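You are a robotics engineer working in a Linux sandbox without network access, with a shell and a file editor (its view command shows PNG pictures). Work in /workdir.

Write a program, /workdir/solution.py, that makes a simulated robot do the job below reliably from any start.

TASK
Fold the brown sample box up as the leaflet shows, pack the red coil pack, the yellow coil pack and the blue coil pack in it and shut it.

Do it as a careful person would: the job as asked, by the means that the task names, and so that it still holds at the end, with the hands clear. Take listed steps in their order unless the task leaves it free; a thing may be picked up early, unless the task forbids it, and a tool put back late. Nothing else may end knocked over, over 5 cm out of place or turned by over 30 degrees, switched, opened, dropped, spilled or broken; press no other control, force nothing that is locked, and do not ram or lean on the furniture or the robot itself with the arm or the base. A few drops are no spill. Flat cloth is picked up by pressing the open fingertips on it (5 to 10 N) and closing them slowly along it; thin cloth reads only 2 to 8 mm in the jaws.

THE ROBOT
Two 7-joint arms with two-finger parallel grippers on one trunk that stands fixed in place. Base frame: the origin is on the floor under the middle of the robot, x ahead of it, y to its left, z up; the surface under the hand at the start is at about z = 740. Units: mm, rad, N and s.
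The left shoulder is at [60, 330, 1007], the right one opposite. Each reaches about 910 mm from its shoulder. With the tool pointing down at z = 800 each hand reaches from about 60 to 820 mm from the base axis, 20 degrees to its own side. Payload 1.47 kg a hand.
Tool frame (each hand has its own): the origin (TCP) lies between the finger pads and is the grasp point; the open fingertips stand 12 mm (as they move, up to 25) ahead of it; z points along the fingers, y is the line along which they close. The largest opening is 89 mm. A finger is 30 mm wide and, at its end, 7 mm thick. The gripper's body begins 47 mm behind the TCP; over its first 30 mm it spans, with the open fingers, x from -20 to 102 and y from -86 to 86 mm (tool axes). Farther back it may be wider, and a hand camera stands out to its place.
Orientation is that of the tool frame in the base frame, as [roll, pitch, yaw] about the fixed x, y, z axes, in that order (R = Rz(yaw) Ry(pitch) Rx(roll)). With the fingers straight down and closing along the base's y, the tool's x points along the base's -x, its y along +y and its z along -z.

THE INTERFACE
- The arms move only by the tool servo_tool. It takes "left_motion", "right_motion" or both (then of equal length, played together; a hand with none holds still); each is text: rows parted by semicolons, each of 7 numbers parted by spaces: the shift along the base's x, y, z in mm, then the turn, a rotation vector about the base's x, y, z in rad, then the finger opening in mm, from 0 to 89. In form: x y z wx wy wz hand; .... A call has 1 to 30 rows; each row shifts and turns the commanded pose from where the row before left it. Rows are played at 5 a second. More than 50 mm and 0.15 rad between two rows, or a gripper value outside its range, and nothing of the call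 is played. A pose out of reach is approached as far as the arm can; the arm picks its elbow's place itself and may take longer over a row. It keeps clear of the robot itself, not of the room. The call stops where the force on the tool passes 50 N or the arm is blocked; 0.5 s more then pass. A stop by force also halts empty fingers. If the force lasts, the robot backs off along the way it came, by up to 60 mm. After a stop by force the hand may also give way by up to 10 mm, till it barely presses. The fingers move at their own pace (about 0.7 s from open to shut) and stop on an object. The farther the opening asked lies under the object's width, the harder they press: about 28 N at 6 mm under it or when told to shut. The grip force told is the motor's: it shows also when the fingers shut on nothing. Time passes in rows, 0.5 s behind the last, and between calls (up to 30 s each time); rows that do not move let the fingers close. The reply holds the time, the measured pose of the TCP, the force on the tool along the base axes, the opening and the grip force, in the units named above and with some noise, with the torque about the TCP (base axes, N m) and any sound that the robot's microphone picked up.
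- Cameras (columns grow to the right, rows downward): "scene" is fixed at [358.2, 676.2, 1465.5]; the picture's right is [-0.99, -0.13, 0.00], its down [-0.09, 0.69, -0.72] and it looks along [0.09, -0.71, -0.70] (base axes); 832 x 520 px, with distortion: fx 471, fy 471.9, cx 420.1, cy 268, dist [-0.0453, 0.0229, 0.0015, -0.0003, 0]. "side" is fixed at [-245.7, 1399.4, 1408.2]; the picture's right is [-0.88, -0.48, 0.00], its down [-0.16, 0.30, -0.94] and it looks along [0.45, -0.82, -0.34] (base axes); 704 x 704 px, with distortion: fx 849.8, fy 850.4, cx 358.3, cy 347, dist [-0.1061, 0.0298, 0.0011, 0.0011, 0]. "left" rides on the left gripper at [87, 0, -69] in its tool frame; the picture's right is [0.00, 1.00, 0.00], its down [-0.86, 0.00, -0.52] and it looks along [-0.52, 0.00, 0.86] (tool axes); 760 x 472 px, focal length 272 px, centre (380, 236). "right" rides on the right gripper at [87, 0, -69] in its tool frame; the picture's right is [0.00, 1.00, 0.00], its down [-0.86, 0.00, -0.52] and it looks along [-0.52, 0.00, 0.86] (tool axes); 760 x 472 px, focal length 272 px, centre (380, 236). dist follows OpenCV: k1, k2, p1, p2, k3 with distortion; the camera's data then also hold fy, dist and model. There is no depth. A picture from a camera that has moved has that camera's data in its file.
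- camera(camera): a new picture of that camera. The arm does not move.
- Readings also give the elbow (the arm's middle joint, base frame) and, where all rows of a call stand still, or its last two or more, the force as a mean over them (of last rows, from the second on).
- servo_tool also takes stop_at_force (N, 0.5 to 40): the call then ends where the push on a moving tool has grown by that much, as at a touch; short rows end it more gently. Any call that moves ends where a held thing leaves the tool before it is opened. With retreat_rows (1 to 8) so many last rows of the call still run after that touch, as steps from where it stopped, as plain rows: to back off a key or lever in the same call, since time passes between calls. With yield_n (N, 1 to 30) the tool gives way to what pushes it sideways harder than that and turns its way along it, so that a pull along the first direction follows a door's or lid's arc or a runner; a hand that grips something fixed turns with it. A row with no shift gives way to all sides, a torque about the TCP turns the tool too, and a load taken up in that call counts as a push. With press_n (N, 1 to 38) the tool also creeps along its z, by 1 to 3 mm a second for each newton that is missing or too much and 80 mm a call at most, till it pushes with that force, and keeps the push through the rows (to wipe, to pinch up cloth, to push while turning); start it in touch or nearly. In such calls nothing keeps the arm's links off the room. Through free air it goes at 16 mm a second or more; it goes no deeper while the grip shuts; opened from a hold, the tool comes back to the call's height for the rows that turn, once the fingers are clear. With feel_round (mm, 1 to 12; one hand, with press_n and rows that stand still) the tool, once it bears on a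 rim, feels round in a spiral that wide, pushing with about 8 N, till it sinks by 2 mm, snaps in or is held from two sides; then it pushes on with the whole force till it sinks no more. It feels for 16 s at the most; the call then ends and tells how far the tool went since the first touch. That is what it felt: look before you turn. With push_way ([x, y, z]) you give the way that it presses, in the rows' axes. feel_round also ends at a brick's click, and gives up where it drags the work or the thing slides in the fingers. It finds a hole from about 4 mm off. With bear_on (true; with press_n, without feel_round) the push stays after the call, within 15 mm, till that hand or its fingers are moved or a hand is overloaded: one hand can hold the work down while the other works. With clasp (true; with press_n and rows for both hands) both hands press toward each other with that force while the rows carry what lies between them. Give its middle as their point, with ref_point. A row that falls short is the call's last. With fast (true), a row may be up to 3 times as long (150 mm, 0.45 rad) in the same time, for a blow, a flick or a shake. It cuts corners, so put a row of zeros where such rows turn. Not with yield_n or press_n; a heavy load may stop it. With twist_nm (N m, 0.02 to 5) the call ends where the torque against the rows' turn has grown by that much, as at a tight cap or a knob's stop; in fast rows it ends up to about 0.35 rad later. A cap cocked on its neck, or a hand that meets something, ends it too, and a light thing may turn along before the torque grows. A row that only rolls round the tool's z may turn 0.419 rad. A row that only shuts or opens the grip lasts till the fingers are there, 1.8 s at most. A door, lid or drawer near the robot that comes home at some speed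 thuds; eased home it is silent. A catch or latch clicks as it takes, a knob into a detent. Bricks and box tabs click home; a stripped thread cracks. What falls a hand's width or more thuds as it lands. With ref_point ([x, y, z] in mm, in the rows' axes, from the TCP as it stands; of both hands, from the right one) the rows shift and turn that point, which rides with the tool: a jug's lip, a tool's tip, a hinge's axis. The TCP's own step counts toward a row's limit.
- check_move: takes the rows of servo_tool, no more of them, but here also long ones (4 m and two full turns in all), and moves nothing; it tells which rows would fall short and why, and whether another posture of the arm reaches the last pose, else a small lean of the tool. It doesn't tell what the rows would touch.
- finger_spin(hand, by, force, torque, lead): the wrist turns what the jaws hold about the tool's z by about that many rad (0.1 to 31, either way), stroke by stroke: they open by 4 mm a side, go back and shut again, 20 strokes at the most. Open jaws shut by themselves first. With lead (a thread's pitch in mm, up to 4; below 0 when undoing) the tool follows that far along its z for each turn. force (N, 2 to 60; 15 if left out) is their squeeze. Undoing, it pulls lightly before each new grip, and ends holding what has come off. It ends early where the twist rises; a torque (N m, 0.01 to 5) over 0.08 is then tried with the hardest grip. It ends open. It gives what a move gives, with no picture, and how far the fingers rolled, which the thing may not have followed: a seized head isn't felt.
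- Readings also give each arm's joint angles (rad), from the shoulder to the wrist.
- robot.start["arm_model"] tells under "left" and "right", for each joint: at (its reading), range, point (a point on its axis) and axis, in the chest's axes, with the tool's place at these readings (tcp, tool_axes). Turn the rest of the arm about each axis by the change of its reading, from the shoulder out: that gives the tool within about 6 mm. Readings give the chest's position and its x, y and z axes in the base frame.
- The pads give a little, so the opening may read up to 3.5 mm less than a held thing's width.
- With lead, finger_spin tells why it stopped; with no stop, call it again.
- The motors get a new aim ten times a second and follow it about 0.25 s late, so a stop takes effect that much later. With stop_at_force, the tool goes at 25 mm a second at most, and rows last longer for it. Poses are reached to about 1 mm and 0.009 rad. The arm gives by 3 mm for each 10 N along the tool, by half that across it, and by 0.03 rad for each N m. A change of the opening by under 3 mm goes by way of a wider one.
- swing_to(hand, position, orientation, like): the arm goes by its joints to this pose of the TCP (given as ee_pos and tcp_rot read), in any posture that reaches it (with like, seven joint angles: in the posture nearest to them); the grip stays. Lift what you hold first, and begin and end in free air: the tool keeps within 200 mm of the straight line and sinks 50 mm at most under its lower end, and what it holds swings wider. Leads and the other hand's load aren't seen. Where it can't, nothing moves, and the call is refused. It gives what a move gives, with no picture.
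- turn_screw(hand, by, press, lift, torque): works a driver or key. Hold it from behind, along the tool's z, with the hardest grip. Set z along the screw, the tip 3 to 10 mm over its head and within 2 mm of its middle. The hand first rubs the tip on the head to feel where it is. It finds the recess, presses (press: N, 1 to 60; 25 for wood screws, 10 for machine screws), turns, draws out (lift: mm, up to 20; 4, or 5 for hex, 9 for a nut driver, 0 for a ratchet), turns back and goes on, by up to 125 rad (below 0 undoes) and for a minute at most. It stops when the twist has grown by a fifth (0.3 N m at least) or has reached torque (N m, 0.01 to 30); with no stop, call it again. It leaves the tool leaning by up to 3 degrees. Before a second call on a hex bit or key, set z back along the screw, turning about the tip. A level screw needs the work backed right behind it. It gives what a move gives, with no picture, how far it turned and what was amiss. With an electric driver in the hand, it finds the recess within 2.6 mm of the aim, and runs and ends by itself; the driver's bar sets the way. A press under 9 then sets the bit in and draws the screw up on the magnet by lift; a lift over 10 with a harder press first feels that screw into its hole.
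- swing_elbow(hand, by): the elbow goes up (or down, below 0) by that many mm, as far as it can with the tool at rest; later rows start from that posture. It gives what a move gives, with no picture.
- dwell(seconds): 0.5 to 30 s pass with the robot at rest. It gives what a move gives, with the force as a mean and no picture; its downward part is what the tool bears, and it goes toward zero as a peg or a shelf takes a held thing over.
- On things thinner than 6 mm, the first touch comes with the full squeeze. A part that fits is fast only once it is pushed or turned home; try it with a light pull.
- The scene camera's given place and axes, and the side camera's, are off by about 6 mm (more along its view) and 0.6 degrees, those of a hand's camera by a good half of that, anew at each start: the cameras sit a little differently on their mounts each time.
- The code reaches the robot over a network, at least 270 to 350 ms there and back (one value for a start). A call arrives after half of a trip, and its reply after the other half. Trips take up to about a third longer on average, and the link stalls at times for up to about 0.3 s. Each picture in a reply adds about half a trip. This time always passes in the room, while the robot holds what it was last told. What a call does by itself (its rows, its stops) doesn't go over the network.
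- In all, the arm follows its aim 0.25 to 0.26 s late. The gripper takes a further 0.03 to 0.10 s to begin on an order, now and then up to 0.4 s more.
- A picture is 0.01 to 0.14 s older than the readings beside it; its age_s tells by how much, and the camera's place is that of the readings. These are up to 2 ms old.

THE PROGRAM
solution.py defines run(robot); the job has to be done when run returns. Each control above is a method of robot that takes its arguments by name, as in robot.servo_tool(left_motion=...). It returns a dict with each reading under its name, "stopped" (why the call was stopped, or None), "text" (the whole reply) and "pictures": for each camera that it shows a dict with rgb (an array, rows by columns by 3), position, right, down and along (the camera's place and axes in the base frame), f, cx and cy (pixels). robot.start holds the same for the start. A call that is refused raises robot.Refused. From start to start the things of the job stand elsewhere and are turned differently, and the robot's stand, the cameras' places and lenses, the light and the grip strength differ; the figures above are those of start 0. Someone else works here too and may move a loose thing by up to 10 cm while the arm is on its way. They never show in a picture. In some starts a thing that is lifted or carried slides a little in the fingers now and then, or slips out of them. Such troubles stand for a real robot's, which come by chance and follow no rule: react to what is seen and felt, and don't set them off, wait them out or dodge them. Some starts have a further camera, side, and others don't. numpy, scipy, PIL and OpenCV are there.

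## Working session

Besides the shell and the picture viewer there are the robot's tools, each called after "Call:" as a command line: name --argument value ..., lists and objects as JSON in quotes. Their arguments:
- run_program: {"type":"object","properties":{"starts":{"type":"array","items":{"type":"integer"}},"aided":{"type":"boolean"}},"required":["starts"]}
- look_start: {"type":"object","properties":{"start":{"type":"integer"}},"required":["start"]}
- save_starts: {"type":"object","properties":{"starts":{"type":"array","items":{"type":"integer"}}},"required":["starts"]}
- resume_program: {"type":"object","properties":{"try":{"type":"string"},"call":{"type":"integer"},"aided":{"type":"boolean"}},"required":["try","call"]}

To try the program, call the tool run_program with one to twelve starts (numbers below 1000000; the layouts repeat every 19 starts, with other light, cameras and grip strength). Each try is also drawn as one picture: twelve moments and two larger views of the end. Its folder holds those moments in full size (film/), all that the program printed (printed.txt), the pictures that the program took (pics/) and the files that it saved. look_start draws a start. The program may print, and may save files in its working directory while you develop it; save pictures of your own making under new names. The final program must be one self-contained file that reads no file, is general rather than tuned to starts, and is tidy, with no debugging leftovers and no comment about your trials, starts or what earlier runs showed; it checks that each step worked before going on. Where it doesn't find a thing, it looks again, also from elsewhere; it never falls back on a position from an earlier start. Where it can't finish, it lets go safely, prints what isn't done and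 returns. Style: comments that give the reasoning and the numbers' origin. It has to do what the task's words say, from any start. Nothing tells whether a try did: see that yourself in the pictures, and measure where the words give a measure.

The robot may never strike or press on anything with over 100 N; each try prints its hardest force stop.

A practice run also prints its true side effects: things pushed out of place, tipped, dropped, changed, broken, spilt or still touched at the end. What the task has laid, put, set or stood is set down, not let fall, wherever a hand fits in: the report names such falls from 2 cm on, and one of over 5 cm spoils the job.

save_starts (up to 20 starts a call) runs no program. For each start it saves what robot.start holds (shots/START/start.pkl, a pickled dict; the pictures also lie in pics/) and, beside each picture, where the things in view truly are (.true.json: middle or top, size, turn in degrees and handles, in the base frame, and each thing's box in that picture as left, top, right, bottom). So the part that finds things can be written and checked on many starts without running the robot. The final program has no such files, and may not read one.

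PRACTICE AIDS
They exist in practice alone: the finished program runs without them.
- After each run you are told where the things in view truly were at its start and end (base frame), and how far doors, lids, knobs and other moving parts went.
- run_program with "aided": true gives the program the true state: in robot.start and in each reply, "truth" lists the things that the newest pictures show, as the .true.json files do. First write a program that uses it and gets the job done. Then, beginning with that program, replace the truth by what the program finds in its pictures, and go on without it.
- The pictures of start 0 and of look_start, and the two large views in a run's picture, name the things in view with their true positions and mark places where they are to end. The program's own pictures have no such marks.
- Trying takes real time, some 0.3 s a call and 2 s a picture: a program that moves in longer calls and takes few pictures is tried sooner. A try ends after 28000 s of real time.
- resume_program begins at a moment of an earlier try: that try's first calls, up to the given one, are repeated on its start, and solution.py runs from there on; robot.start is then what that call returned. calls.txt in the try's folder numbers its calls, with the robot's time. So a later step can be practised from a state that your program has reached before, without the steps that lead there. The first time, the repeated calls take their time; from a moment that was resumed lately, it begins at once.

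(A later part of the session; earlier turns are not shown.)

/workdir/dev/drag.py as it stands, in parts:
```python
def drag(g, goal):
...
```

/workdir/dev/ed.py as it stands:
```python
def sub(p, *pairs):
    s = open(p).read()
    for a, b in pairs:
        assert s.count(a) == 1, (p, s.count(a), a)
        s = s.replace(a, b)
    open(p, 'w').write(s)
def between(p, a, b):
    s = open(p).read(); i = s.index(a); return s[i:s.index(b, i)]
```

Call:
run_program --starts '[5,20,21,23,26,34]' --aided true

```text
start 5: the program ran to its end; ended at 930 s after 439 calls; force stops 0; side effects: none; picture: runs/028_start5/film.png
truly, at the start (base frame, mm): brown sample box middle [469.0, 231.0, 741.0], turned 31.0 degrees; red coil pack middle [482.0, -188.0, 757.0], turned 37.0 degrees; brown sample box inside top [468.0, 233.0, 743.0], turned 31.0 degrees; yellow coil pack middle [445.0, -133.0, 757.0], turned 32.0 degrees; blue coil pack middle [407.0, -79.0, 757.0], turned 36.0 degrees; sample board middle [445.0, -133.0, 743.0], turned 35.0 degrees; brown sample box left side middle [375.0, 174.0, 741.0], turned to 0.0 degrees (shut 90.0, open 0.0); brown sample box left back ear middle [315.0, 273.0, 741.0], turned to 0.0 degrees (shut 90.0, open 0.0); brown sample box back wall middle [410.0, 330.0, 741.0], turned to -0.0 degrees (shut 90.0, open 0.0); brown sample box left front ear middle [435.0, 74.0, 741.0], turned to -0.0 degrees (shut 90.0, open 0.0); brown sample box front wall middle [529.0, 132.0, 741.0], turned to -0.0 degrees (shut 90.0, open 0.0); brown sample box right side middle [564.0, 288.0, 741.0], turned to -0.0 degrees (shut 90.0, open 0.0); brown sample box wall top middle [543.0, 108.0, 741.0], turned to -0.0 degrees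 (shut 90.0, open 0.0); brown sample box right back ear middle [505.0, 387.0, 741.0], turned to 0.0 degrees (shut 90.0, open 0.0); brown sample box inner wall middle [557.0, 85.0, 741.0], turned to 0.0 degrees (shut 90.0, open 0.0); brown sample box left lid wing middle [265.0, 376.0, 741.0], turned to 0.0 degrees (shut 90.0, open 0.0)
truly, at the end (base frame, mm): brown sample box middle [465.0, 206.0, 741.0], turned 1.0 degrees; red coil pack middle [481.0, -190.0, 757.0], turned 39.0 degrees; brown sample box inside top [465.0, 208.0, 743.0], turned 1.0 degrees; yellow coil pack middle [441.0, -137.0, 757.0], turned 34.0 degrees; blue coil pack middle [402.0, -84.0, 757.0], turned 38.0 degrees; sample board middle [441.0, -137.0, 743.0], turned 37.0 degrees; brown sample box lid flap middle [460.0, 538.0, 742.0], turned to 0.1 degrees (shut 90.0, open 0.0); brown sample box lid middle [462.0, 432.0, 742.0], turned to -0.3 degrees (shut 90.0, open 0.0); brown sample box inner wall middle [468.0, 36.0, 742.0], turned to -0.4 degrees (shut 90.0, open 0.0); brown sample box right lid wing middle [562.0, 437.0, 742.0], turned to -0.0 degrees (shut 90.0, open 0.0); brown sample box left lid wing middle [361.0, 434.0, 742.0], turned to -0.0 degrees (shut 90.0, open 0.0); brown sample box wall top middle [468.0, 63.0, 742.0], turned to -0.3 degrees (shut 90.0, open 0.0); brown sample box front wall middle [467.0, 90.0, 742.0], turned to 0.4 degrees (shut 90.0, open 0.0); brown sample box right front ear middle [527.0, 116.0, 768.0], turned to 84.6 degrees (shut 90.0, open 0.0); brown sample box left front ear middle [409.0, 113.0, 766.0], turned to 82.8 degrees (shut 90.0, open 0.0); brown sample box right back ear middle [557.0, 322.0, 765.0], turned to -9.4 degrees (shut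 90.0, open 0.0)
truly, parts that move: brown sample box left side turns from 90 (shut) to 0 (open) degrees: 0 at the start, 0 to 153.1 on the way, 88.4 at the end; brown sample box left back ear turns from 90 (shut) to 0 (open) degrees: 0 at the start, -53.2 to 0.2 on the way, -26.2 at the end; brown sample box back wall turns from 90 (shut) to 0 (open) degrees: -0 at the start, -0 to 0.5 on the way, 0.2 at the end; brown sample box left front ear turns from 90 (shut) to 0 (open) degrees: -0 at the start, -53.3 to 137.6 on the way, 82.8 at the end; brown sample box front wall turns from 90 (shut) to 0 (open) degrees: -0 at the start, -0 to 2.4 on the way, 0.4 at the end; brown sample box right side turns from 90 (shut) to 0 (open) degrees: -0 at the start, -0 to 145 on the way, 84.5 at the end; brown sample box wall top turns from 90 (shut) to 0 (open) degrees: -0 at the start, -0.7 to 3.2 on the way, -0.3 at the end; brown sample box right back ear turns from 90 (shut) to 0 (open) degrees: 0 at the start, -24.4 to 0.1 on the way, -9.4 at the end
Could not fold the sides up: the left side does not stay up.
Could not fold the front wall up and roll it over: the front wall does not come up from the table.
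Could not fold the front wall up and roll it over: the front wall does not come up from the table.
Could not fold the front wall up and roll it over: the front wall does not come up from the table.
Could not fold the front wall up and roll it over: the front wall does not come up from the table.
Not done: fold the front wall up and roll it over; fold the back ears in; fold the back wall up; fold the wings and the flap; lay the tray down; pack the red coil pack; pack the yellow coil pack; pack the blue coil pack; swing the lid over; shut the box.
t=930 lfe=83 rbe=-9 rfe=85

start 20: the program ran to its end; ended at 938 s after 435 calls; force stops 0; side effects: none; picture: runs/028_start20/film.png
truly, at the start (base frame, mm): brown sample box middle [414.0, 152.0, 741.0], turned -31.0 degrees; red coil pack middle [448.0, -169.0, 757.0], turned -85.0 degrees; brown sample box inside top [415.0, 154.0, 743.0], turned -31.0 degrees; yellow coil pack middle [514.0, -166.0, 757.0], turned -90.0 degrees; blue coil pack middle [580.0, -162.0, 757.0], turned -86.0 degrees; brown sample box right side middle [509.0, 95.0, 741.0], turned to 0.0 degrees (shut 90.0, open 0.0); brown sample box front wall middle [355.0, 53.0, 741.0], turned to -0.0 degrees (shut 90.0, open 0.0); brown sample box right front ear middle [449.0, -6.0, 741.0], turned to -0.0 degrees (shut 90.0, open 0.0); brown sample box wall top middle [341.0, 29.0, 741.0], turned to -0.0 degrees (shut 90.0, open 0.0); brown sample box back wall middle [474.0, 251.0, 741.0], turned to -0.0 degrees (shut 90.0, open 0.0); brown sample box right back ear middle [569.0, 194.0, 741.0], turned to 0.0 degrees (shut 90.0, open 0.0); sample board middle [514.0, -166.0, 743.0], turned -87.0 degrees; brown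 sample box left side middle [320.0, 209.0, 741.0], turned to 0.0 degrees (shut 90.0, open 0.0); brown sample box inner wall middle [327.0, 6.0, 741.0], turned to 0.0 degrees (shut 90.0, open 0.0); brown sample box left front ear middle [259.0, 108.0, 741.0], turned to -0.0 degrees (shut 90.0, open 0.0); brown sample box left back ear middle [379.0, 308.0, 741.0], turned to 0.0 degrees (shut 90.0, open 0.0)
truly, at the end (base frame, mm): brown sample box middle [419.0, 141.0, 741.0], turned -1.0 degrees; red coil pack middle [472.0, 145.0, 754.0], turned -91.0 degrees; brown sample box inside top [419.0, 143.0, 743.0], turned -1.0 degrees; yellow coil pack middle [426.0, 144.0, 754.0], turned -92.0 degrees; blue coil pack middle [370.0, 145.0, 754.0], turned -91.0 degrees; brown sample box wall top middle [418.0, 52.0, 790.0], turned to 86.7 degrees (shut 90.0, open 0.0); brown sample box front wall middle [418.0, 49.0, 766.0], turned to 89.4 degrees (shut 90.0, open 0.0); brown sample box inner wall middle [418.0, 56.0, 766.0], turned to 92.4 degrees (shut 90.0, open 0.0); brown sample box lid flap middle [418.0, 61.0, 763.0], turned to 85.0 degrees (shut 90.0, open 0.0); brown sample box left front ear middle [360.0, 53.0, 766.0], turned to 89.6 degrees (shut 90.0, open 0.0); brown sample box right front ear middle [475.0, 52.0, 766.0], turned to 89.6 degrees (shut 90.0, open 0.0); brown sample box lid middle [419.0, 148.0, 786.0], turned to 94.7 degrees (shut 90.0, open 0.0); brown sample box left side middle [332.0, 142.0, 766.0], turned to 89.6 degrees (shut 90.0, open 0.0); brown sample box right side middle [506.0, 140.0, 766.0], turned to 89.6 degrees (shut 90.0, open 0.0); brown sample box left lid wing middle [336.0, 147.0, 767.0], turned to 87.8 degrees (shut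 90.0, open 0.0); brown sample box right lid wing middle [502.0, 144.0, 767.0], turned to 87.8 degrees (shut 90.0, open 0.0)
truly, parts that move: brown sample box right side turns from 90 (shut) to 0 (open) degrees: 0 at the start, 0 to 146.8 on the way, 89.6 at the end; brown sample box front wall turns from 90 (shut) to 0 (open) degrees: -0 at the start, -0 to 90.8 on the way, 89.4 at the end; brown sample box right front ear turns from 90 (shut) to 0 (open) degrees: -0 at the start, -27.9 to 136.7 on the way, 89.6 at the end; brown sample box wall top turns from 90 (shut) to 0 (open) degrees: -0 at the start, -0 to 98.3 on the way, 86.7 at the end; brown sample box back wall turns from 90 (shut) to 0 (open) degrees: -0 at the start, -0 to 90.5 on the way, 87.5 at the end; brown sample box right back ear turns from 90 (shut) to 0 (open) degrees: 0 at the start, -27.9 to 137.4 on the way, 89.4 at the end; brown sample box left side turns from 90 (shut) to 0 (open) degrees: 0 at the start, 0 to 150.9 on the way, 89.6 at the end; brown sample box inner wall turns from 90 (shut) to 0 (open) degrees: 0 at the start, -1.6 to 110 on the way, 92.4 at the end
The box is folded, packed and shut.
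t=936 fw=89 iw=92 lfe=90 llw=88 ls=90 lid=95 lf=85 rfe=90 rlw=88 rs=90 wt=87

start 21: the program ran to its end; ended at 1074 s after 517 calls; force stops 0; side effects: none; picture: runs/028_start21/film.png
truly, at the start (base frame, mm): brown sample box middle [420.0, 192.0, 741.0], turned 15.0 degrees; red coil pack middle [555.0, -222.0, 757.0], turned 71.0 degrees; brown sample box inside top [419.0, 194.0, 743.0], turned 15.0 degrees; yellow coil pack middle [493.0, -198.0, 757.0], turned 66.0 degrees; blue coil pack middle [431.0, -175.0, 757.0], turned 70.0 degrees; brown sample box front wall middle [449.0, 80.0, 741.0], turned to -0.0 degrees (shut 90.0, open 0.0); brown sample box right side middle [527.0, 221.0, 741.0], turned to 0.0 degrees (shut 90.0, open 0.0); brown sample box left side middle [313.0, 164.0, 741.0], turned to 0.0 degrees (shut 90.0, open 0.0); brown sample box back wall middle [390.0, 304.0, 741.0], turned to -0.0 degrees (shut 90.0, open 0.0); sample board middle [493.0, -198.0, 743.0], turned 69.0 degrees; brown sample box wall top middle [456.0, 54.0, 741.0], turned to -0.0 degrees (shut 90.0, open 0.0); brown sample box right front ear middle [556.0, 107.0, 741.0], turned to -0.0 degrees (shut 90.0, open 0.0); brown sample box left front ear middle [343.0, 51.0, 741.0], turned to -0.0 degrees (shut 90.0, open 0.0); brown sample box inner wall middle [463.0, 28.0, 741.0], turned to 0.0 degrees (shut 90.0, open 0.0); brown sample box right back ear middle [497.0, 332.0, 741.0], turned to 0.0 degrees (shut 90.0, open 0.0); brown sample box left back ear middle [284.0, 276.0, 741.0], turned to 0.0 degrees (shut 90.0, open 0.0)
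truly, at the end (base frame, mm): brown sample box middle [416.0, 124.0, 741.0], turned -3.0 degrees; red coil pack middle [460.0, 127.0, 754.0], turned 87.0 degrees; brown sample box inside top [416.0, 126.0, 743.0], turned -3.0 degrees; yellow coil pack middle [414.0, 129.0, 754.0], turned 88.0 degrees; blue coil pack middle [368.0, 130.0, 754.0], turned 87.0 degrees; brown sample box wall top middle [412.0, 36.0, 790.0], turned to 87.5 degrees (shut 90.0, open 0.0); brown sample box front wall middle [412.0, 33.0, 766.0], turned to 89.4 degrees (shut 90.0, open 0.0); brown sample box inner wall middle [412.0, 40.0, 766.0], turned to 91.7 degrees (shut 90.0, open 0.0); brown sample box lid flap middle [412.0, 44.0, 763.0], turned to 85.3 degrees (shut 90.0, open 0.0); brown sample box left front ear middle [355.0, 39.0, 766.0], turned to 89.6 degrees (shut 90.0, open 0.0); brown sample box right front ear middle [469.0, 33.0, 766.0], turned to 89.6 degrees (shut 90.0, open 0.0); brown sample box lid middle [416.0, 131.0, 786.0], turned to 94.4 degrees (shut 90.0, open 0.0); brown sample box left side middle [329.0, 128.0, 766.0], turned to 89.6 degrees (shut 90.0, open 0.0); brown sample box left lid wing middle [333.0, 132.0, 767.0], turned to 87.8 degrees (shut 90.0, open 0.0); brown sample box right side middle [502.0, 120.0, 766.0], turned to 89.6 degrees (shut 90.0, open 0.0); brown sample box right lid wing middle [499.0, 125.0, 767.0], turned to 87.8 degrees (shut 90.0, open 0.0)
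truly, parts that move: brown sample box front wall turns from 90 (shut) to 0 (open) degrees: -0 at the start, -0 to 90.7 on the way, 89.4 at the end; brown sample box right side turns from 90 (shut) to 0 (open) degrees: 0 at the start, 0 to 146.1 on the way, 89.6 at the end; brown sample box left side turns from 90 (shut) to 0 (open) degrees: 0 at the start, 0 to 154 on the way, 89.6 at the end; brown sample box back wall turns from 90 (shut) to 0 (open) degrees: -0 at the start, -0.2 to 90.5 on the way, 87.7 at the end; brown sample box wall top turns from 90 (shut) to 0 (open) degrees: -0 at the start, -1.5 to 97.8 on the way, 87.5 at the end; brown sample box right front ear turns from 90 (shut) to 0 (open) degrees: -0 at the start, -27.6 to 137.1 on the way, 89.6 at the end; brown sample box left front ear turns from 90 (shut) to 0 (open) degrees: -0 at the start, -56.3 to 140.7 on the way, 89.6 at the end; brown sample box inner wall turns from 90 (shut) to 0 (open) degrees: 0 at the start, -1.2 to 109.6 on the way, 91.7 at the end
Could not fold the front wall up and roll it over: the front wall does not come up from the table.
The box is folded, packed and shut.
t=1072 fw=89 iw=92 lfe=90 llw=88 ls=90 lid=94 lf=85 rfe=90 rlw=88 rs=90 wt=88

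start 23: the program ran to its end; ended at 978 s after 469 calls; force stops 1, the hardest at 50 N; side effects: none; picture: runs/028_start23/film.png
truly, at the start (base frame, mm): brown sample box middle [421.0, 64.0, 741.0], turned 29.0 degrees; red coil pack middle [556.0, -183.0, 757.0], turned -126.0 degrees; brown sample box inside top [421.0, 65.0, 743.0], turned 29.0 degrees; yellow coil pack middle [608.0, -224.0, 757.0], turned -131.0 degrees; blue coil pack middle [660.0, -265.0, 757.0], turned -127.0 degrees; brown sample box right side middle [518.0, 117.0, 741.0], turned to 0.0 degrees (shut 90.0, open 0.0); brown sample box front wall middle [477.0, -38.0, 741.0], turned to -0.0 degrees (shut 90.0, open 0.0); brown sample box right front ear middle [575.0, 14.0, 741.0], turned to -0.0 degrees (shut 90.0, open 0.0); brown sample box back wall middle [366.0, 165.0, 741.0], turned to -0.0 degrees (shut 90.0, open 0.0); brown sample box wall top middle [490.0, -62.0, 741.0], turned to -0.0 degrees (shut 90.0, open 0.0); brown sample box left side middle [324.0, 10.0, 741.0], turned to 0.0 degrees (shut 90.0, open 0.0); brown sample box right back ear middle [463.0, 218.0, 741.0], turned to 0.0 degrees (shut 90.0, open 0.0); brown sample box inner wall middle [503.0, -86.0, 741.0], turned to 0.0 degrees (shut 90.0, open 0.0); brown sample box left front ear middle [381.0, -93.0, 741.0], turned to -0.0 degrees (shut 90.0, open 0.0); brown sample box left back ear middle [269.0, 112.0, 741.0], turned to 0.0 degrees (shut 90.0, open 0.0); box leaflet middle [727.0, 189.0, 873.0], turned -93.0 degrees
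truly, at the end (base frame, mm): brown sample box middle [421.0, 131.0, 741.0], turned 0.0 degrees; red coil pack middle [469.0, 135.0, 754.0], turned -90.0 degrees; brown sample box inside top [421.0, 133.0, 743.0], turned 0.0 degrees; yellow coil pack middle [425.0, 133.0, 754.0], turned -91.0 degrees; blue coil pack middle [373.0, 134.0, 754.0], turned -90.0 degrees; brown sample box wall top middle [421.0, 42.0, 790.0], turned to 86.9 degrees (shut 90.0, open 0.0); brown sample box front wall middle [421.0, 39.0, 766.0], turned to 89.4 degrees (shut 90.0, open 0.0); brown sample box inner wall middle [421.0, 46.0, 766.0], turned to 92.2 degrees (shut 90.0, open 0.0); brown sample box lid flap middle [421.0, 51.0, 763.0], turned to 85.0 degrees (shut 90.0, open 0.0); brown sample box right front ear middle [478.0, 42.0, 766.0], turned to 89.6 degrees (shut 90.0, open 0.0); brown sample box left front ear middle [363.0, 43.0, 766.0], turned to 89.6 degrees (shut 90.0, open 0.0); brown sample box lid middle [421.0, 138.0, 786.0], turned to 94.7 degrees (shut 90.0, open 0.0); brown sample box left side middle [334.0, 131.0, 766.0], turned to 89.9 degrees (shut 90.0, open 0.0); brown sample box right side middle [508.0, 131.0, 766.0], turned to 89.6 degrees (shut 90.0, open 0.0); brown sample box left lid wing middle [338.0, 136.0, 767.0], turned to 87.8 degrees (shut 90.0, open 0.0); brown sample box right lid wing middle [504.0, 135.0, 767.0], turned to 87.8 degrees (shut 90.0, open 0.0)
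truly, parts that move: brown sample box right side turns from 90 (shut) to 0 (open) degrees: 0 at the start, 0 to 146.5 on the way, 89.6 at the end; brown sample box front wall turns from 90 (shut) to 0 (open) degrees: -0 at the start, -0 to 90.7 on the way, 89.4 at the end; brown sample box right front ear turns from 90 (shut) to 0 (open) degrees: -0 at the start, -27.9 to 138.7 on the way, 89.6 at the end; brown sample box back wall turns from 90 (shut) to 0 (open) degrees: -0 at the start, -0.2 to 90.5 on the way, 87.5 at the end; brown sample box wall top turns from 90 (shut) to 0 (open) degrees: -0 at the start, -1.6 to 98.3 on the way, 86.9 at the end; brown sample box left side turns from 90 (shut) to 0 (open) degrees: 0 at the start, 0 to 157.7 on the way, 89.9 at the end; brown sample box right back ear turns from 90 (shut) to 0 (open) degrees: 0 at the start, -27.9 to 139.3 on the way, 89.4 at the end; brown sample box inner wall turns from 90 (shut) to 0 (open) degrees: 0 at the start, -1.3 to 109.6 on the way, 92.2 at the end
Could not slide the blank to where there is room: the hand ran against something.
The box is folded, packed and shut.
t=976 fw=89 iw=92 lfe=90 llw=88 ls=90 lid=95 lf=85 rfe=90 rlw=88 rs=90 wt=87

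start 26: the program ran to its end; ended at 869 s after 429 calls; force stops 0; side effects: none; picture: runs/028_start26/film.png
truly, at the start (base frame, mm): brown sample box middle [439.0, 64.0, 741.0], turned -12.0 degrees; red coil pack middle [600.0, -359.0, 757.0], turned -2.0 degrees; brown sample box inside top [439.0, 66.0, 743.0], turned -12.0 degrees; yellow coil pack middle [606.0, -293.0, 757.0], turned -7.0 degrees; blue coil pack middle [611.0, -228.0, 757.0], turned -3.0 degrees; brown sample box back wall middle [462.0, 177.0, 741.0], turned to -0.0 degrees (shut 90.0, open 0.0); brown sample box right side middle [547.0, 41.0, 741.0], turned to 0.0 degrees (shut 90.0, open 0.0); brown sample box left side middle [330.0, 86.0, 741.0], turned to 0.0 degrees (shut 90.0, open 0.0); brown sample box right back ear middle [570.0, 154.0, 741.0], turned to 0.0 degrees (shut 90.0, open 0.0); box leaflet middle [694.0, 94.0, 873.0], turned -96.0 degrees; brown sample box left back ear middle [354.0, 199.0, 741.0], turned to 0.0 degrees (shut 90.0, open 0.0); sample board middle [606.0, -293.0, 743.0], turned -4.0 degrees; brown sample box front wall middle [415.0, -50.0, 741.0], turned to -0.0 degrees (shut 90.0, open 0.0); brown sample box wall top middle [410.0, -76.0, 741.0], turned to -0.0 degrees (shut 90.0, open 0.0); brown sample box right front ear middle [523.0, -74.0, 741.0], turned to -0.0 degrees (shut 90.0, open 0.0); brown sample box left front ear middle [307.0, -29.0, 741.0], turned to -0.0 degrees (shut 90.0, open 0.0)
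truly, at the end (base frame, mm): brown sample box middle [386.0, 131.0, 741.0], turned -1.0 degrees; red coil pack middle [600.0, -359.0, 757.0], turned -2.0 degrees; brown sample box inside top [386.0, 133.0, 743.0], turned -1.0 degrees; yellow coil pack middle [606.0, -293.0, 757.0], turned -7.0 degrees; blue coil pack middle [611.0, -228.0, 757.0], turned -3.0 degrees; brown sample box lid flap middle [389.0, 404.0, 884.0], turned to 64.4 degrees (shut 90.0, open 0.0); brown sample box lid middle [389.0, 334.0, 817.0], turned to -1.1 degrees (shut 90.0, open 0.0); brown sample box left lid wing middle [306.0, 328.0, 834.0], turned to 88.2 degrees (shut 90.0, open 0.0); brown sample box right lid wing middle [471.0, 326.0, 834.0], turned to 87.9 degrees (shut 90.0, open 0.0); brown sample box wall top middle [385.0, 43.0, 790.0], turned to 87.6 degrees (shut 90.0, open 0.0); sample board middle [606.0, -293.0, 743.0], turned -4.0 degrees; brown sample box front wall middle [385.0, 39.0, 766.0], turned to 89.4 degrees (shut 90.0, open 0.0); brown sample box inner wall middle [385.0, 47.0, 766.0], turned to 91.5 degrees (shut 90.0, open 0.0); brown sample box left front ear middle [327.0, 44.0, 766.0], turned to 89.6 degrees (shut 90.0, open 0.0); brown sample box right front ear middle [442.0, 42.0, 766.0], turned to 89.6 degrees (shut 90.0, open 0.0); brown sample box back wall middle [387.0, 243.0, 755.0], turned to 34.8 degrees (shut 90.0, open 0.0)
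truly, parts that move: brown sample box back wall turns from 90 (shut) to 0 (open) degrees: -0 at the start, -0 to 90.5 on the way, 34.8 at the end; brown sample box right side turns from 90 (shut) to 0 (open) degrees: 0 at the start, 0 to 145.4 on the way, 89.5 at the end; brown sample box left side turns from 90 (shut) to 0 (open) degrees: 0 at the start, 0 to 157.6 on the way, 89.6 at the end; brown sample box right back ear turns from 90 (shut) to 0 (open) degrees: 0 at the start, -25.7 to 138.8 on the way, 84.7 at the end; brown sample box left back ear turns from 90 (shut) to 0 (open) degrees: 0 at the start, -68.1 to 136.3 on the way, 84.8 at the end; brown sample box front wall turns from 90 (shut) to 0 (open) degrees: -0 at the start, -0 to 90.7 on the way, 89.4 at the end; brown sample box wall top turns from 90 (shut) to 0 (open) degrees: -0 at the start, -1.6 to 98.4 on the way, 87.6 at the end; brown sample box right front ear turns from 90 (shut) to 0 (open) degrees: -0 at the start, -25.7 to 134.3 on the way, 89.6 at the end
Could not pack the red coil pack: the red pack is not to be seen.
Could not pack the red coil pack: the red pack is not to be seen.
Could not pack the red coil pack: the red pack is not to be seen.
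Could not pack the red coil pack: the red pack is not to be seen.
Not done: pack the red coil pack; pack the yellow coil pack; pack the blue coil pack; swing the lid over; shut the box.
t=868 bw=35 fw=89 iw=92 lfe=90 llw=88 lid=-1 lf=64 rfe=90 rlw=88 wt=88

start 34: the program ran to its end; ended at 883 s after 425 calls; force stops 0; side effects: none; picture: runs/028_start34/film.png
truly, at the start (base frame, mm): brown sample box middle [527.0, 97.0, 741.0], turned -11.0 degrees; red coil pack middle [497.0, -170.0, 757.0], turned -165.0 degrees; brown sample box inside top [527.0, 98.0, 743.0], turned -11.0 degrees; yellow coil pack middle [512.0, -234.0, 757.0], turned -170.0 degrees; blue coil pack middle [526.0, -299.0, 757.0], turned -166.0 degrees; brown sample box left side middle [418.0, 118.0, 741.0], turned to 0.0 degrees (shut 90.0, open 0.0); brown sample box left back ear middle [440.0, 231.0, 741.0], turned to 0.0 degrees (shut 90.0, open 0.0); brown sample box back wall middle [549.0, 210.0, 741.0], turned to -0.0 degrees (shut 90.0, open 0.0); brown sample box left front ear middle [396.0, 2.0, 741.0], turned to -0.0 degrees (shut 90.0, open 0.0); brown sample box front wall middle [505.0, -17.0, 741.0], turned to -0.0 degrees (shut 90.0, open 0.0); brown sample box left lid wing middle [472.0, 341.0, 741.0], turned to 0.0 degrees (shut 90.0, open 0.0); sample board middle [512.0, -234.0, 743.0], turned -167.0 degrees; brown sample box wall top middle [500.0, -44.0, 741.0], turned to -0.0 degrees (shut 90.0, open 0.0); brown sample box right side middle [636.0, 76.0, 741.0], turned to 0.0 degrees (shut 90.0, open 0.0); brown sample box lid middle [570.0, 319.0, 741.0], turned to 0.0 degrees (shut 90.0, open 0.0); brown sample box right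 back ear middle [657.0, 189.0, 741.0], turned to 0.0 degrees (shut 90.0, open 0.0)
truly, at the end (base frame, mm): brown sample box middle [471.0, 124.0, 741.0], turned -1.0 degrees; red coil pack middle [525.0, 125.0, 754.0], turned 88.0 degrees; brown sample box inside top [471.0, 126.0, 743.0], turned -1.0 degrees; yellow coil pack middle [475.0, 126.0, 754.0], turned 88.0 degrees; blue coil pack middle [423.0, 127.0, 754.0], turned 89.0 degrees; brown sample box wall top middle [470.0, 35.0, 790.0], turned to 87.2 degrees (shut 90.0, open 0.0); brown sample box front wall middle [470.0, 32.0, 766.0], turned to 89.4 degrees (shut 90.0, open 0.0); brown sample box inner wall middle [470.0, 39.0, 766.0], turned to 91.9 degrees (shut 90.0, open 0.0); brown sample box lid flap middle [470.0, 44.0, 763.0], turned to 85.0 degrees (shut 90.0, open 0.0); brown sample box right front ear middle [527.0, 35.0, 766.0], turned to 89.6 degrees (shut 90.0, open 0.0); brown sample box left front ear middle [413.0, 36.0, 766.0], turned to 89.6 degrees (shut 90.0, open 0.0); brown sample box lid middle [471.0, 131.0, 786.0], turned to 94.7 degrees (shut 90.0, open 0.0); brown sample box right side middle [558.0, 123.0, 766.0], turned to 89.6 degrees (shut 90.0, open 0.0); brown sample box left side middle [385.0, 125.0, 766.0], turned to 89.9 degrees (shut 90.0, open 0.0); brown sample box right lid wing middle [554.0, 127.0, 767.0], turned to 87.8 degrees (shut 90.0, open 0.0); brown sample box left lid wing middle [388.0, 130.0, 767.0], turned to 87.8 degrees (shut 90.0, open 0.0)
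truly, parts that move: brown sample box left side turns from 90 (shut) to 0 (open) degrees: 0 at the start, 0 to 155.7 on the way, 89.9 at the end; brown sample box left back ear turns from 90 (shut) to 0 (open) degrees: 0 at the start, -61.9 to 138.1 on the way, 89.4 at the end; brown sample box back wall turns from 90 (shut) to 0 (open) degrees: -0 at the start, -0 to 90.5 on the way, 87.5 at the end; brown sample box left front ear turns from 90 (shut) to 0 (open) degrees: -0 at the start, -62 to 138.4 on the way, 89.6 at the end; brown sample box front wall turns from 90 (shut) to 0 (open) degrees: -0 at the start, -0 to 90.7 on the way, 89.4 at the end; brown sample box left lid wing turns from 90 (shut) to 0 (open) degrees: 0 at the start, 0 to 148.9 on the way, 87.8 at the end; brown sample box wall top turns from 90 (shut) to 0 (open) degrees: -0 at the start, -0 to 98.4 on the way, 87.2 at the end; brown sample box right side turns from 90 (shut) to 0 (open) degrees: 0 at the start, 0 to 144.9 on the way, 89.6 at the end
The box is folded, packed and shut.
t=882 fw=89 iw=92 lfe=90 llw=88 ls=90 lid=95 lf=85 rfe=90 rlw=88 rs=90 wt=87
```

```bash
cd /workdir
python3 dev/sum.py 028 | grep -v "held thing left" | cut -c1-420
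```

```text
== 028_start20 ['END t=936 fw=89 iw=92 lfe=90 llw=88 ls=90 lid=95 lf=85 rfe=90 rlw=88 rs=90 wt=87']
    rs21 rs87 rfe-13 ls21 ls82 lfe-22 rs87 rfe90(85) ls90 lfe90(85) fw3 fw13 fw48(45) fw89 lbe-21 rbe-12 rs91 rbe88(84) ls91 lbe86 floor36 rw21 rw86 lw20 lw89 flap19 flap69 floor36 bw34 bw34 lid-1 bw35 bw49 lid32 bw87 lid89(95)
    weak looks: 
== 028_start21 ['END t=1072 fw=89 iw=92 lfe=90 llw=88 ls=90 lid=94 lf=85 rfe=90 rlw=88 rs=90 wt=88']
   FAILED the front wall does not come up from the table
    rs20 rs86 rfe-12 ls15 ls85 lfe-29 rs87 rfe88 ls88 lfe88 fw1 fw1 fw1 fw1 fw1 fw1 fw2 fw12 fw47 fw89 lbe-29 rbe-12 rs91 rbe95(84) ls91 lbe88(84) floor36 rw22 rw86 lw20 lw88 flap17(20) flap68 floor36 bw33 bw35 lid-1 bw35 bw49 lid30 bw88 lid91(94)
    weak looks: 268r:148/18,-2.7,0.4
== 028_start23 ['END t=976 fw=89 iw=92 lfe=90 llw=88 ls=90 lid=95 lf=85 rfe=90 rlw=88 rs=90 wt=87']
   FAILED the hand ran against something
    rs21 rs83 rfe-13 ls20 ls88 lfe-38 rs87 rfe90(86) ls91 lfe88 fw3 fw14 fw48 fw89 lbe-38 rbe-12 rs91 rbe86 ls91 lbe86 floor36 rw19 rw86 lw20 lw90 flap18 flap67 floor36 bw34 bw35 lid-1 bw35 bw49 lid31 bw89 lid90(95)
    weak looks: 319l:88/0,-1.1,0.8 338l:82/0,0.4,0.7
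     32 drag_blank stopped in row 4 (left hand): the force on the tool passed its limit a
== 028_start26 ['END t=868 bw=35 fw=89 iw=92 lfe=90 llw=88 lid=-1 lf=64 rfe=90 rlw=88 wt=88']
   FAILED the red pack is not to be seen
   FAILED the red pack is not to be seen
   FAILED the red pack is not to be seen
   FAILED the red pack is not to be seen
    rs20 rs87 rfe-11 ls20 ls86 lfe-37 rs87 rfe93(83) ls90 lfe105(85) fw7 fw7 fw7 fw18 fw48 fw89 lbe-37 rbe-11 rs91 rbe86 ls91 lbe88(84) floor36 rw2 rw23 rw89 lw21 lw89 flap-4 flap16(20) flap65 floor36 bw34
    weak looks: 
== 028_start34 ['END t=882 fw=89 iw=92 lfe=90 llw=88 ls=90 lid=95 lf=85 rfe=90 rlw=88 rs=90 wt=87']
    rs22 rs84 rfe-10 ls21 ls86 lfe-33 rs86 rfe88(84) ls90 lfe89 fw4 fw16 fw49(45) fw89 lbe-32 rbe-10 rs91 rbe89(84) ls91 lbe86 floor36 rw23 rw87 lw19 lw89 flap19 flap67 floor36 bw34 bw35 lid-1 bw35 bw49 lid30 bw87 lid91(95)
    weak looks: 
== 028_start5 ['END t=930 lfe=83 rbe=-9 rfe=85']
   FAILED the left side does not stay up
   FAILED the front wall does not come up from the table
   FAILED the front wall does not come up from the table
   FAILED the front wall does not come up from the table
   FAILED the front wall does not come up from the table
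    rs20 rs86 rfe-10 ls64 rs86 ls18 ls87 lfe-27 rs86 rfe93(85) ls90 lfe88(83)
    weak looks: 
```

```bash
cd /workdir; grep "drag_blank\|SURVEY" runs/028_start23/log.txt | cut -c1-330 | sed 's/\[ *[-0-9][^w]*workable/ workable/' | head -13; grep "drag_blank\|SURVEY" runs/028_start5/log.txt | cut -c1-430 | sed 's/err.*workable/ workable/'; grep PACK runs/028_start26/log.txt | head -8
```

```text
SURVEY [421.4  64.3  28.6] err u0.8 v0.3 yaw-0.4  workable False [414. 128.   0.]
  24 t52 drag_blank:899 l(46.1,372.9,36.7) F(0.3,0.6,-0.2) o0 r(-105.6,-168.5,33.3) F(0.4,-0.0,0.4) o0 |  
  25 t54 drag_blank:899 l(45.3,371.7,34.9) F(0.1,-0.4,-0.2) o0 r(-105.2,-170.0,35.4) F(0.6,-0.3,-0.1) o0 |  
  26 t55 drag_blank:899 l(44.6,371.4,33.9) F(-0.3,0.1,0.1) o0 r(-104.5,-169.9,35.2) F(0.5,-0.4,-0.6) o0 |  
  27 t57 drag_blank:900 l(44.9,370.9,1.0) F(-0.1,0.0,1.2) o0 r(-104.2,-170.4,1.3) F(0.5,-0.2,0.7) o0 |  
  28 t59 drag_blank:905 l(44.7,366.1,0.5) F(0.2,-0.0,0.8) o0 r(-104.6,-164.1,0.9) F(0.0,-0.1,0.0) o0 |  
  29 t61 drag_blank:905 l(45.5,365.6,0.9) F(1.5,2.1,-0.8) o0 r(-105.1,-163.5,0.9) F(-1.0,-3.0,-0.3) o0 |  
  30 t63 drag_blank:905 l(44.9,365.0,0.9) F(1.4,3.9,0.8) o0 r(-104.3,-164.7,0.9) F(-1.0,-3.8,1.1) o0 |  
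  31 t64 drag_blank:905 l(44.5,364.4,0.9) F(1.1,6.0,0.3) o0 r(-105.3,-165.1,1.3) F(-2.2,-6.2,0.6) o0 |  
  32 t66 drag_blank:913 l(63.2,367.6,-0.1) F(0.4,1.4,-0.3) o0 r(-110.9,-155.2,1.0) F(-0.2,0.1,-0.7) o0 |  ! stopped in row 4 (left hand): the force on the tool passed its limit at 50 N (the readings are from after the 
  43 t90 drag_blank:899 l(44.2,373.1,35.8) F(-0.2,-0.2,-0.9) o0 r(-104.9,-170.5,35.0) F(-0.3,-0.1,0.0) o0 |  
  44 t92 drag_blank:899 l(44.5,372.4,34.7) F(1.0,0.6,-0.1) o0 r(-105.4,-169.2,35.2) F(0.1,-0.0,-0.3) o0 |  
  45 t93 drag_blank:899 l(45.7,371.5,34.8) F(-0.5,0.5,0.6) o0 r(-105.2,-169.4,34.3) F(-0.1,0.8,0.2) o0 |  
SURVEY [469.1 231.2  31. ]  workable False [450. 200.   0.]
  24 t54 drag_blank:899 l(42.5,372.4,33.9) F(-0.3,0.5,0.6) o0 r(-1.5,-211.5,34.1) F(-1.4,-0.1,-1.7) o0 |  
  25 t56 drag_blank:899 l(45.5,371.9,35.2) F(0.5,0.2,0.1) o0 r(0.1,-214.3,35.7) F(-0.5,0.4,0.5) o0 |  
  26 t57 drag_blank:899 l(45.3,371.8,35.2) F(-0.6,-0.7,-0.7) o0 r(0.7,-213.7,35.4) F(0.4,0.3,0.7) o0 |  
  27 t59 drag_blank:900 l(45.9,371.4,1.2) F(-0.7,0.6,0.2) o0 r(0.1,-213.9,1.0) F(0.0,-0.7,-0.4) o0 |  
  28 t61 drag_blank:905 l(45.5,365.5,0.4) F(-0.1,-0.2,0.7) o0 r(0.7,-207.8,0.5) F(-0.2,-0.7,0.0) o0 |  
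  29 t63 drag_blank:905 l(45.7,365.0,0.5) F(-0.5,1.8,-0.3) o0 r(0.9,-207.9,0.5) F(-0.7,-3.1,0.9) o0 |  
  30 t65 drag_blank:905 l(45.7,365.1,0.5) F(0.6,2.7,0.6) o0 r(0.6,-207.7,0.5) F(0.6,-2.3,0.3) o0 |  
  31 t66 drag_blank:905 l(45.6,365.3,0.5) F(-1.2,4.0,-0.2) o0 r(0.9,-207.6,0.5) F(0.2,-3.8,1.3) o0 |  
  32 t68 drag_blank:905 l(46.6,365.0,0.6) F(0.0,4.3,-0.6) o0 r(1.0,-207.7,0.5) F(-1.0,-4.8,0.0) o0 |  
  33 t74 drag_blank:913 l(196.1,273.1,1.4) F(1.9,4.6,-1.3) o0 r(-137.0,-195.1,0.2) F(-1.8,-4.2,1.2) o0 |  
  34 t76 drag_blank:916 l(46.1,372.7,2.3) F(-1.1,-0.5,-0.3) o0 r(0.6,-212.1,2.7) F(-0.4,0.5,-0.8) o0 |  
  35 t78 drag_blank:917 l(46.0,371.1,148.5) F(0.1,0.1,-0.3) o0 r(-0.1,-214.3,148.7) F(1.0,0.4,-0.3) o0 |  
PACK 367 right red (557 -360 180) local [ 177. -489.] base 6 w34 m25.0 ([600.0, -359.0, 757.0], -2.0, 0)
PACK 368 scene red (623 -366 170) local [ 243. -494.] base 3 w34 m29.9 ([600.0, -359.0, 757.0], -2.0, 0)
PACK 370 right red (537 -321 -80) local [ 157. -450.] base 6 w34 m47.3 ([600.0, -359.0, 757.0], -2.0, 0)
PACK 371 scene red (623 -366 170) local [ 243. -494.] base 3 w34 m29.9 ([600.0, -359.0, 757.0], -2.0, 0)
PACK 373 right red (564 -359 181) local [ 184. -487.] base 6 w34 m22.8 ([600.0, -359.0, 757.0], -2.0, 0)
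PACK 374 scene red (622 -366 170) local [ 243. -493.] base 3 w34 m29.9 ([600.0, -359.0, 757.0], -2.0, 0)
PACK 376 right red None ([600.0, -359.0, 757.0], -2.0, 0)
PACK 377 scene red None ([600.0, -359.0, 757.0], -2.0, 0)
```

```bash
cd /workdir && ls && wc -l src/*
```

```text
__pycache__
dev
last.sh
lay.py
mk.sh
pics
rect.py
runs
shots
show.sh
solution.py
src
start0
  111 src/10_box.py
  310 src/20_vision.py
  131 src/30_arms.py
   74 src/40_plan.py
  789 src/50_job.py
 1415 total
```

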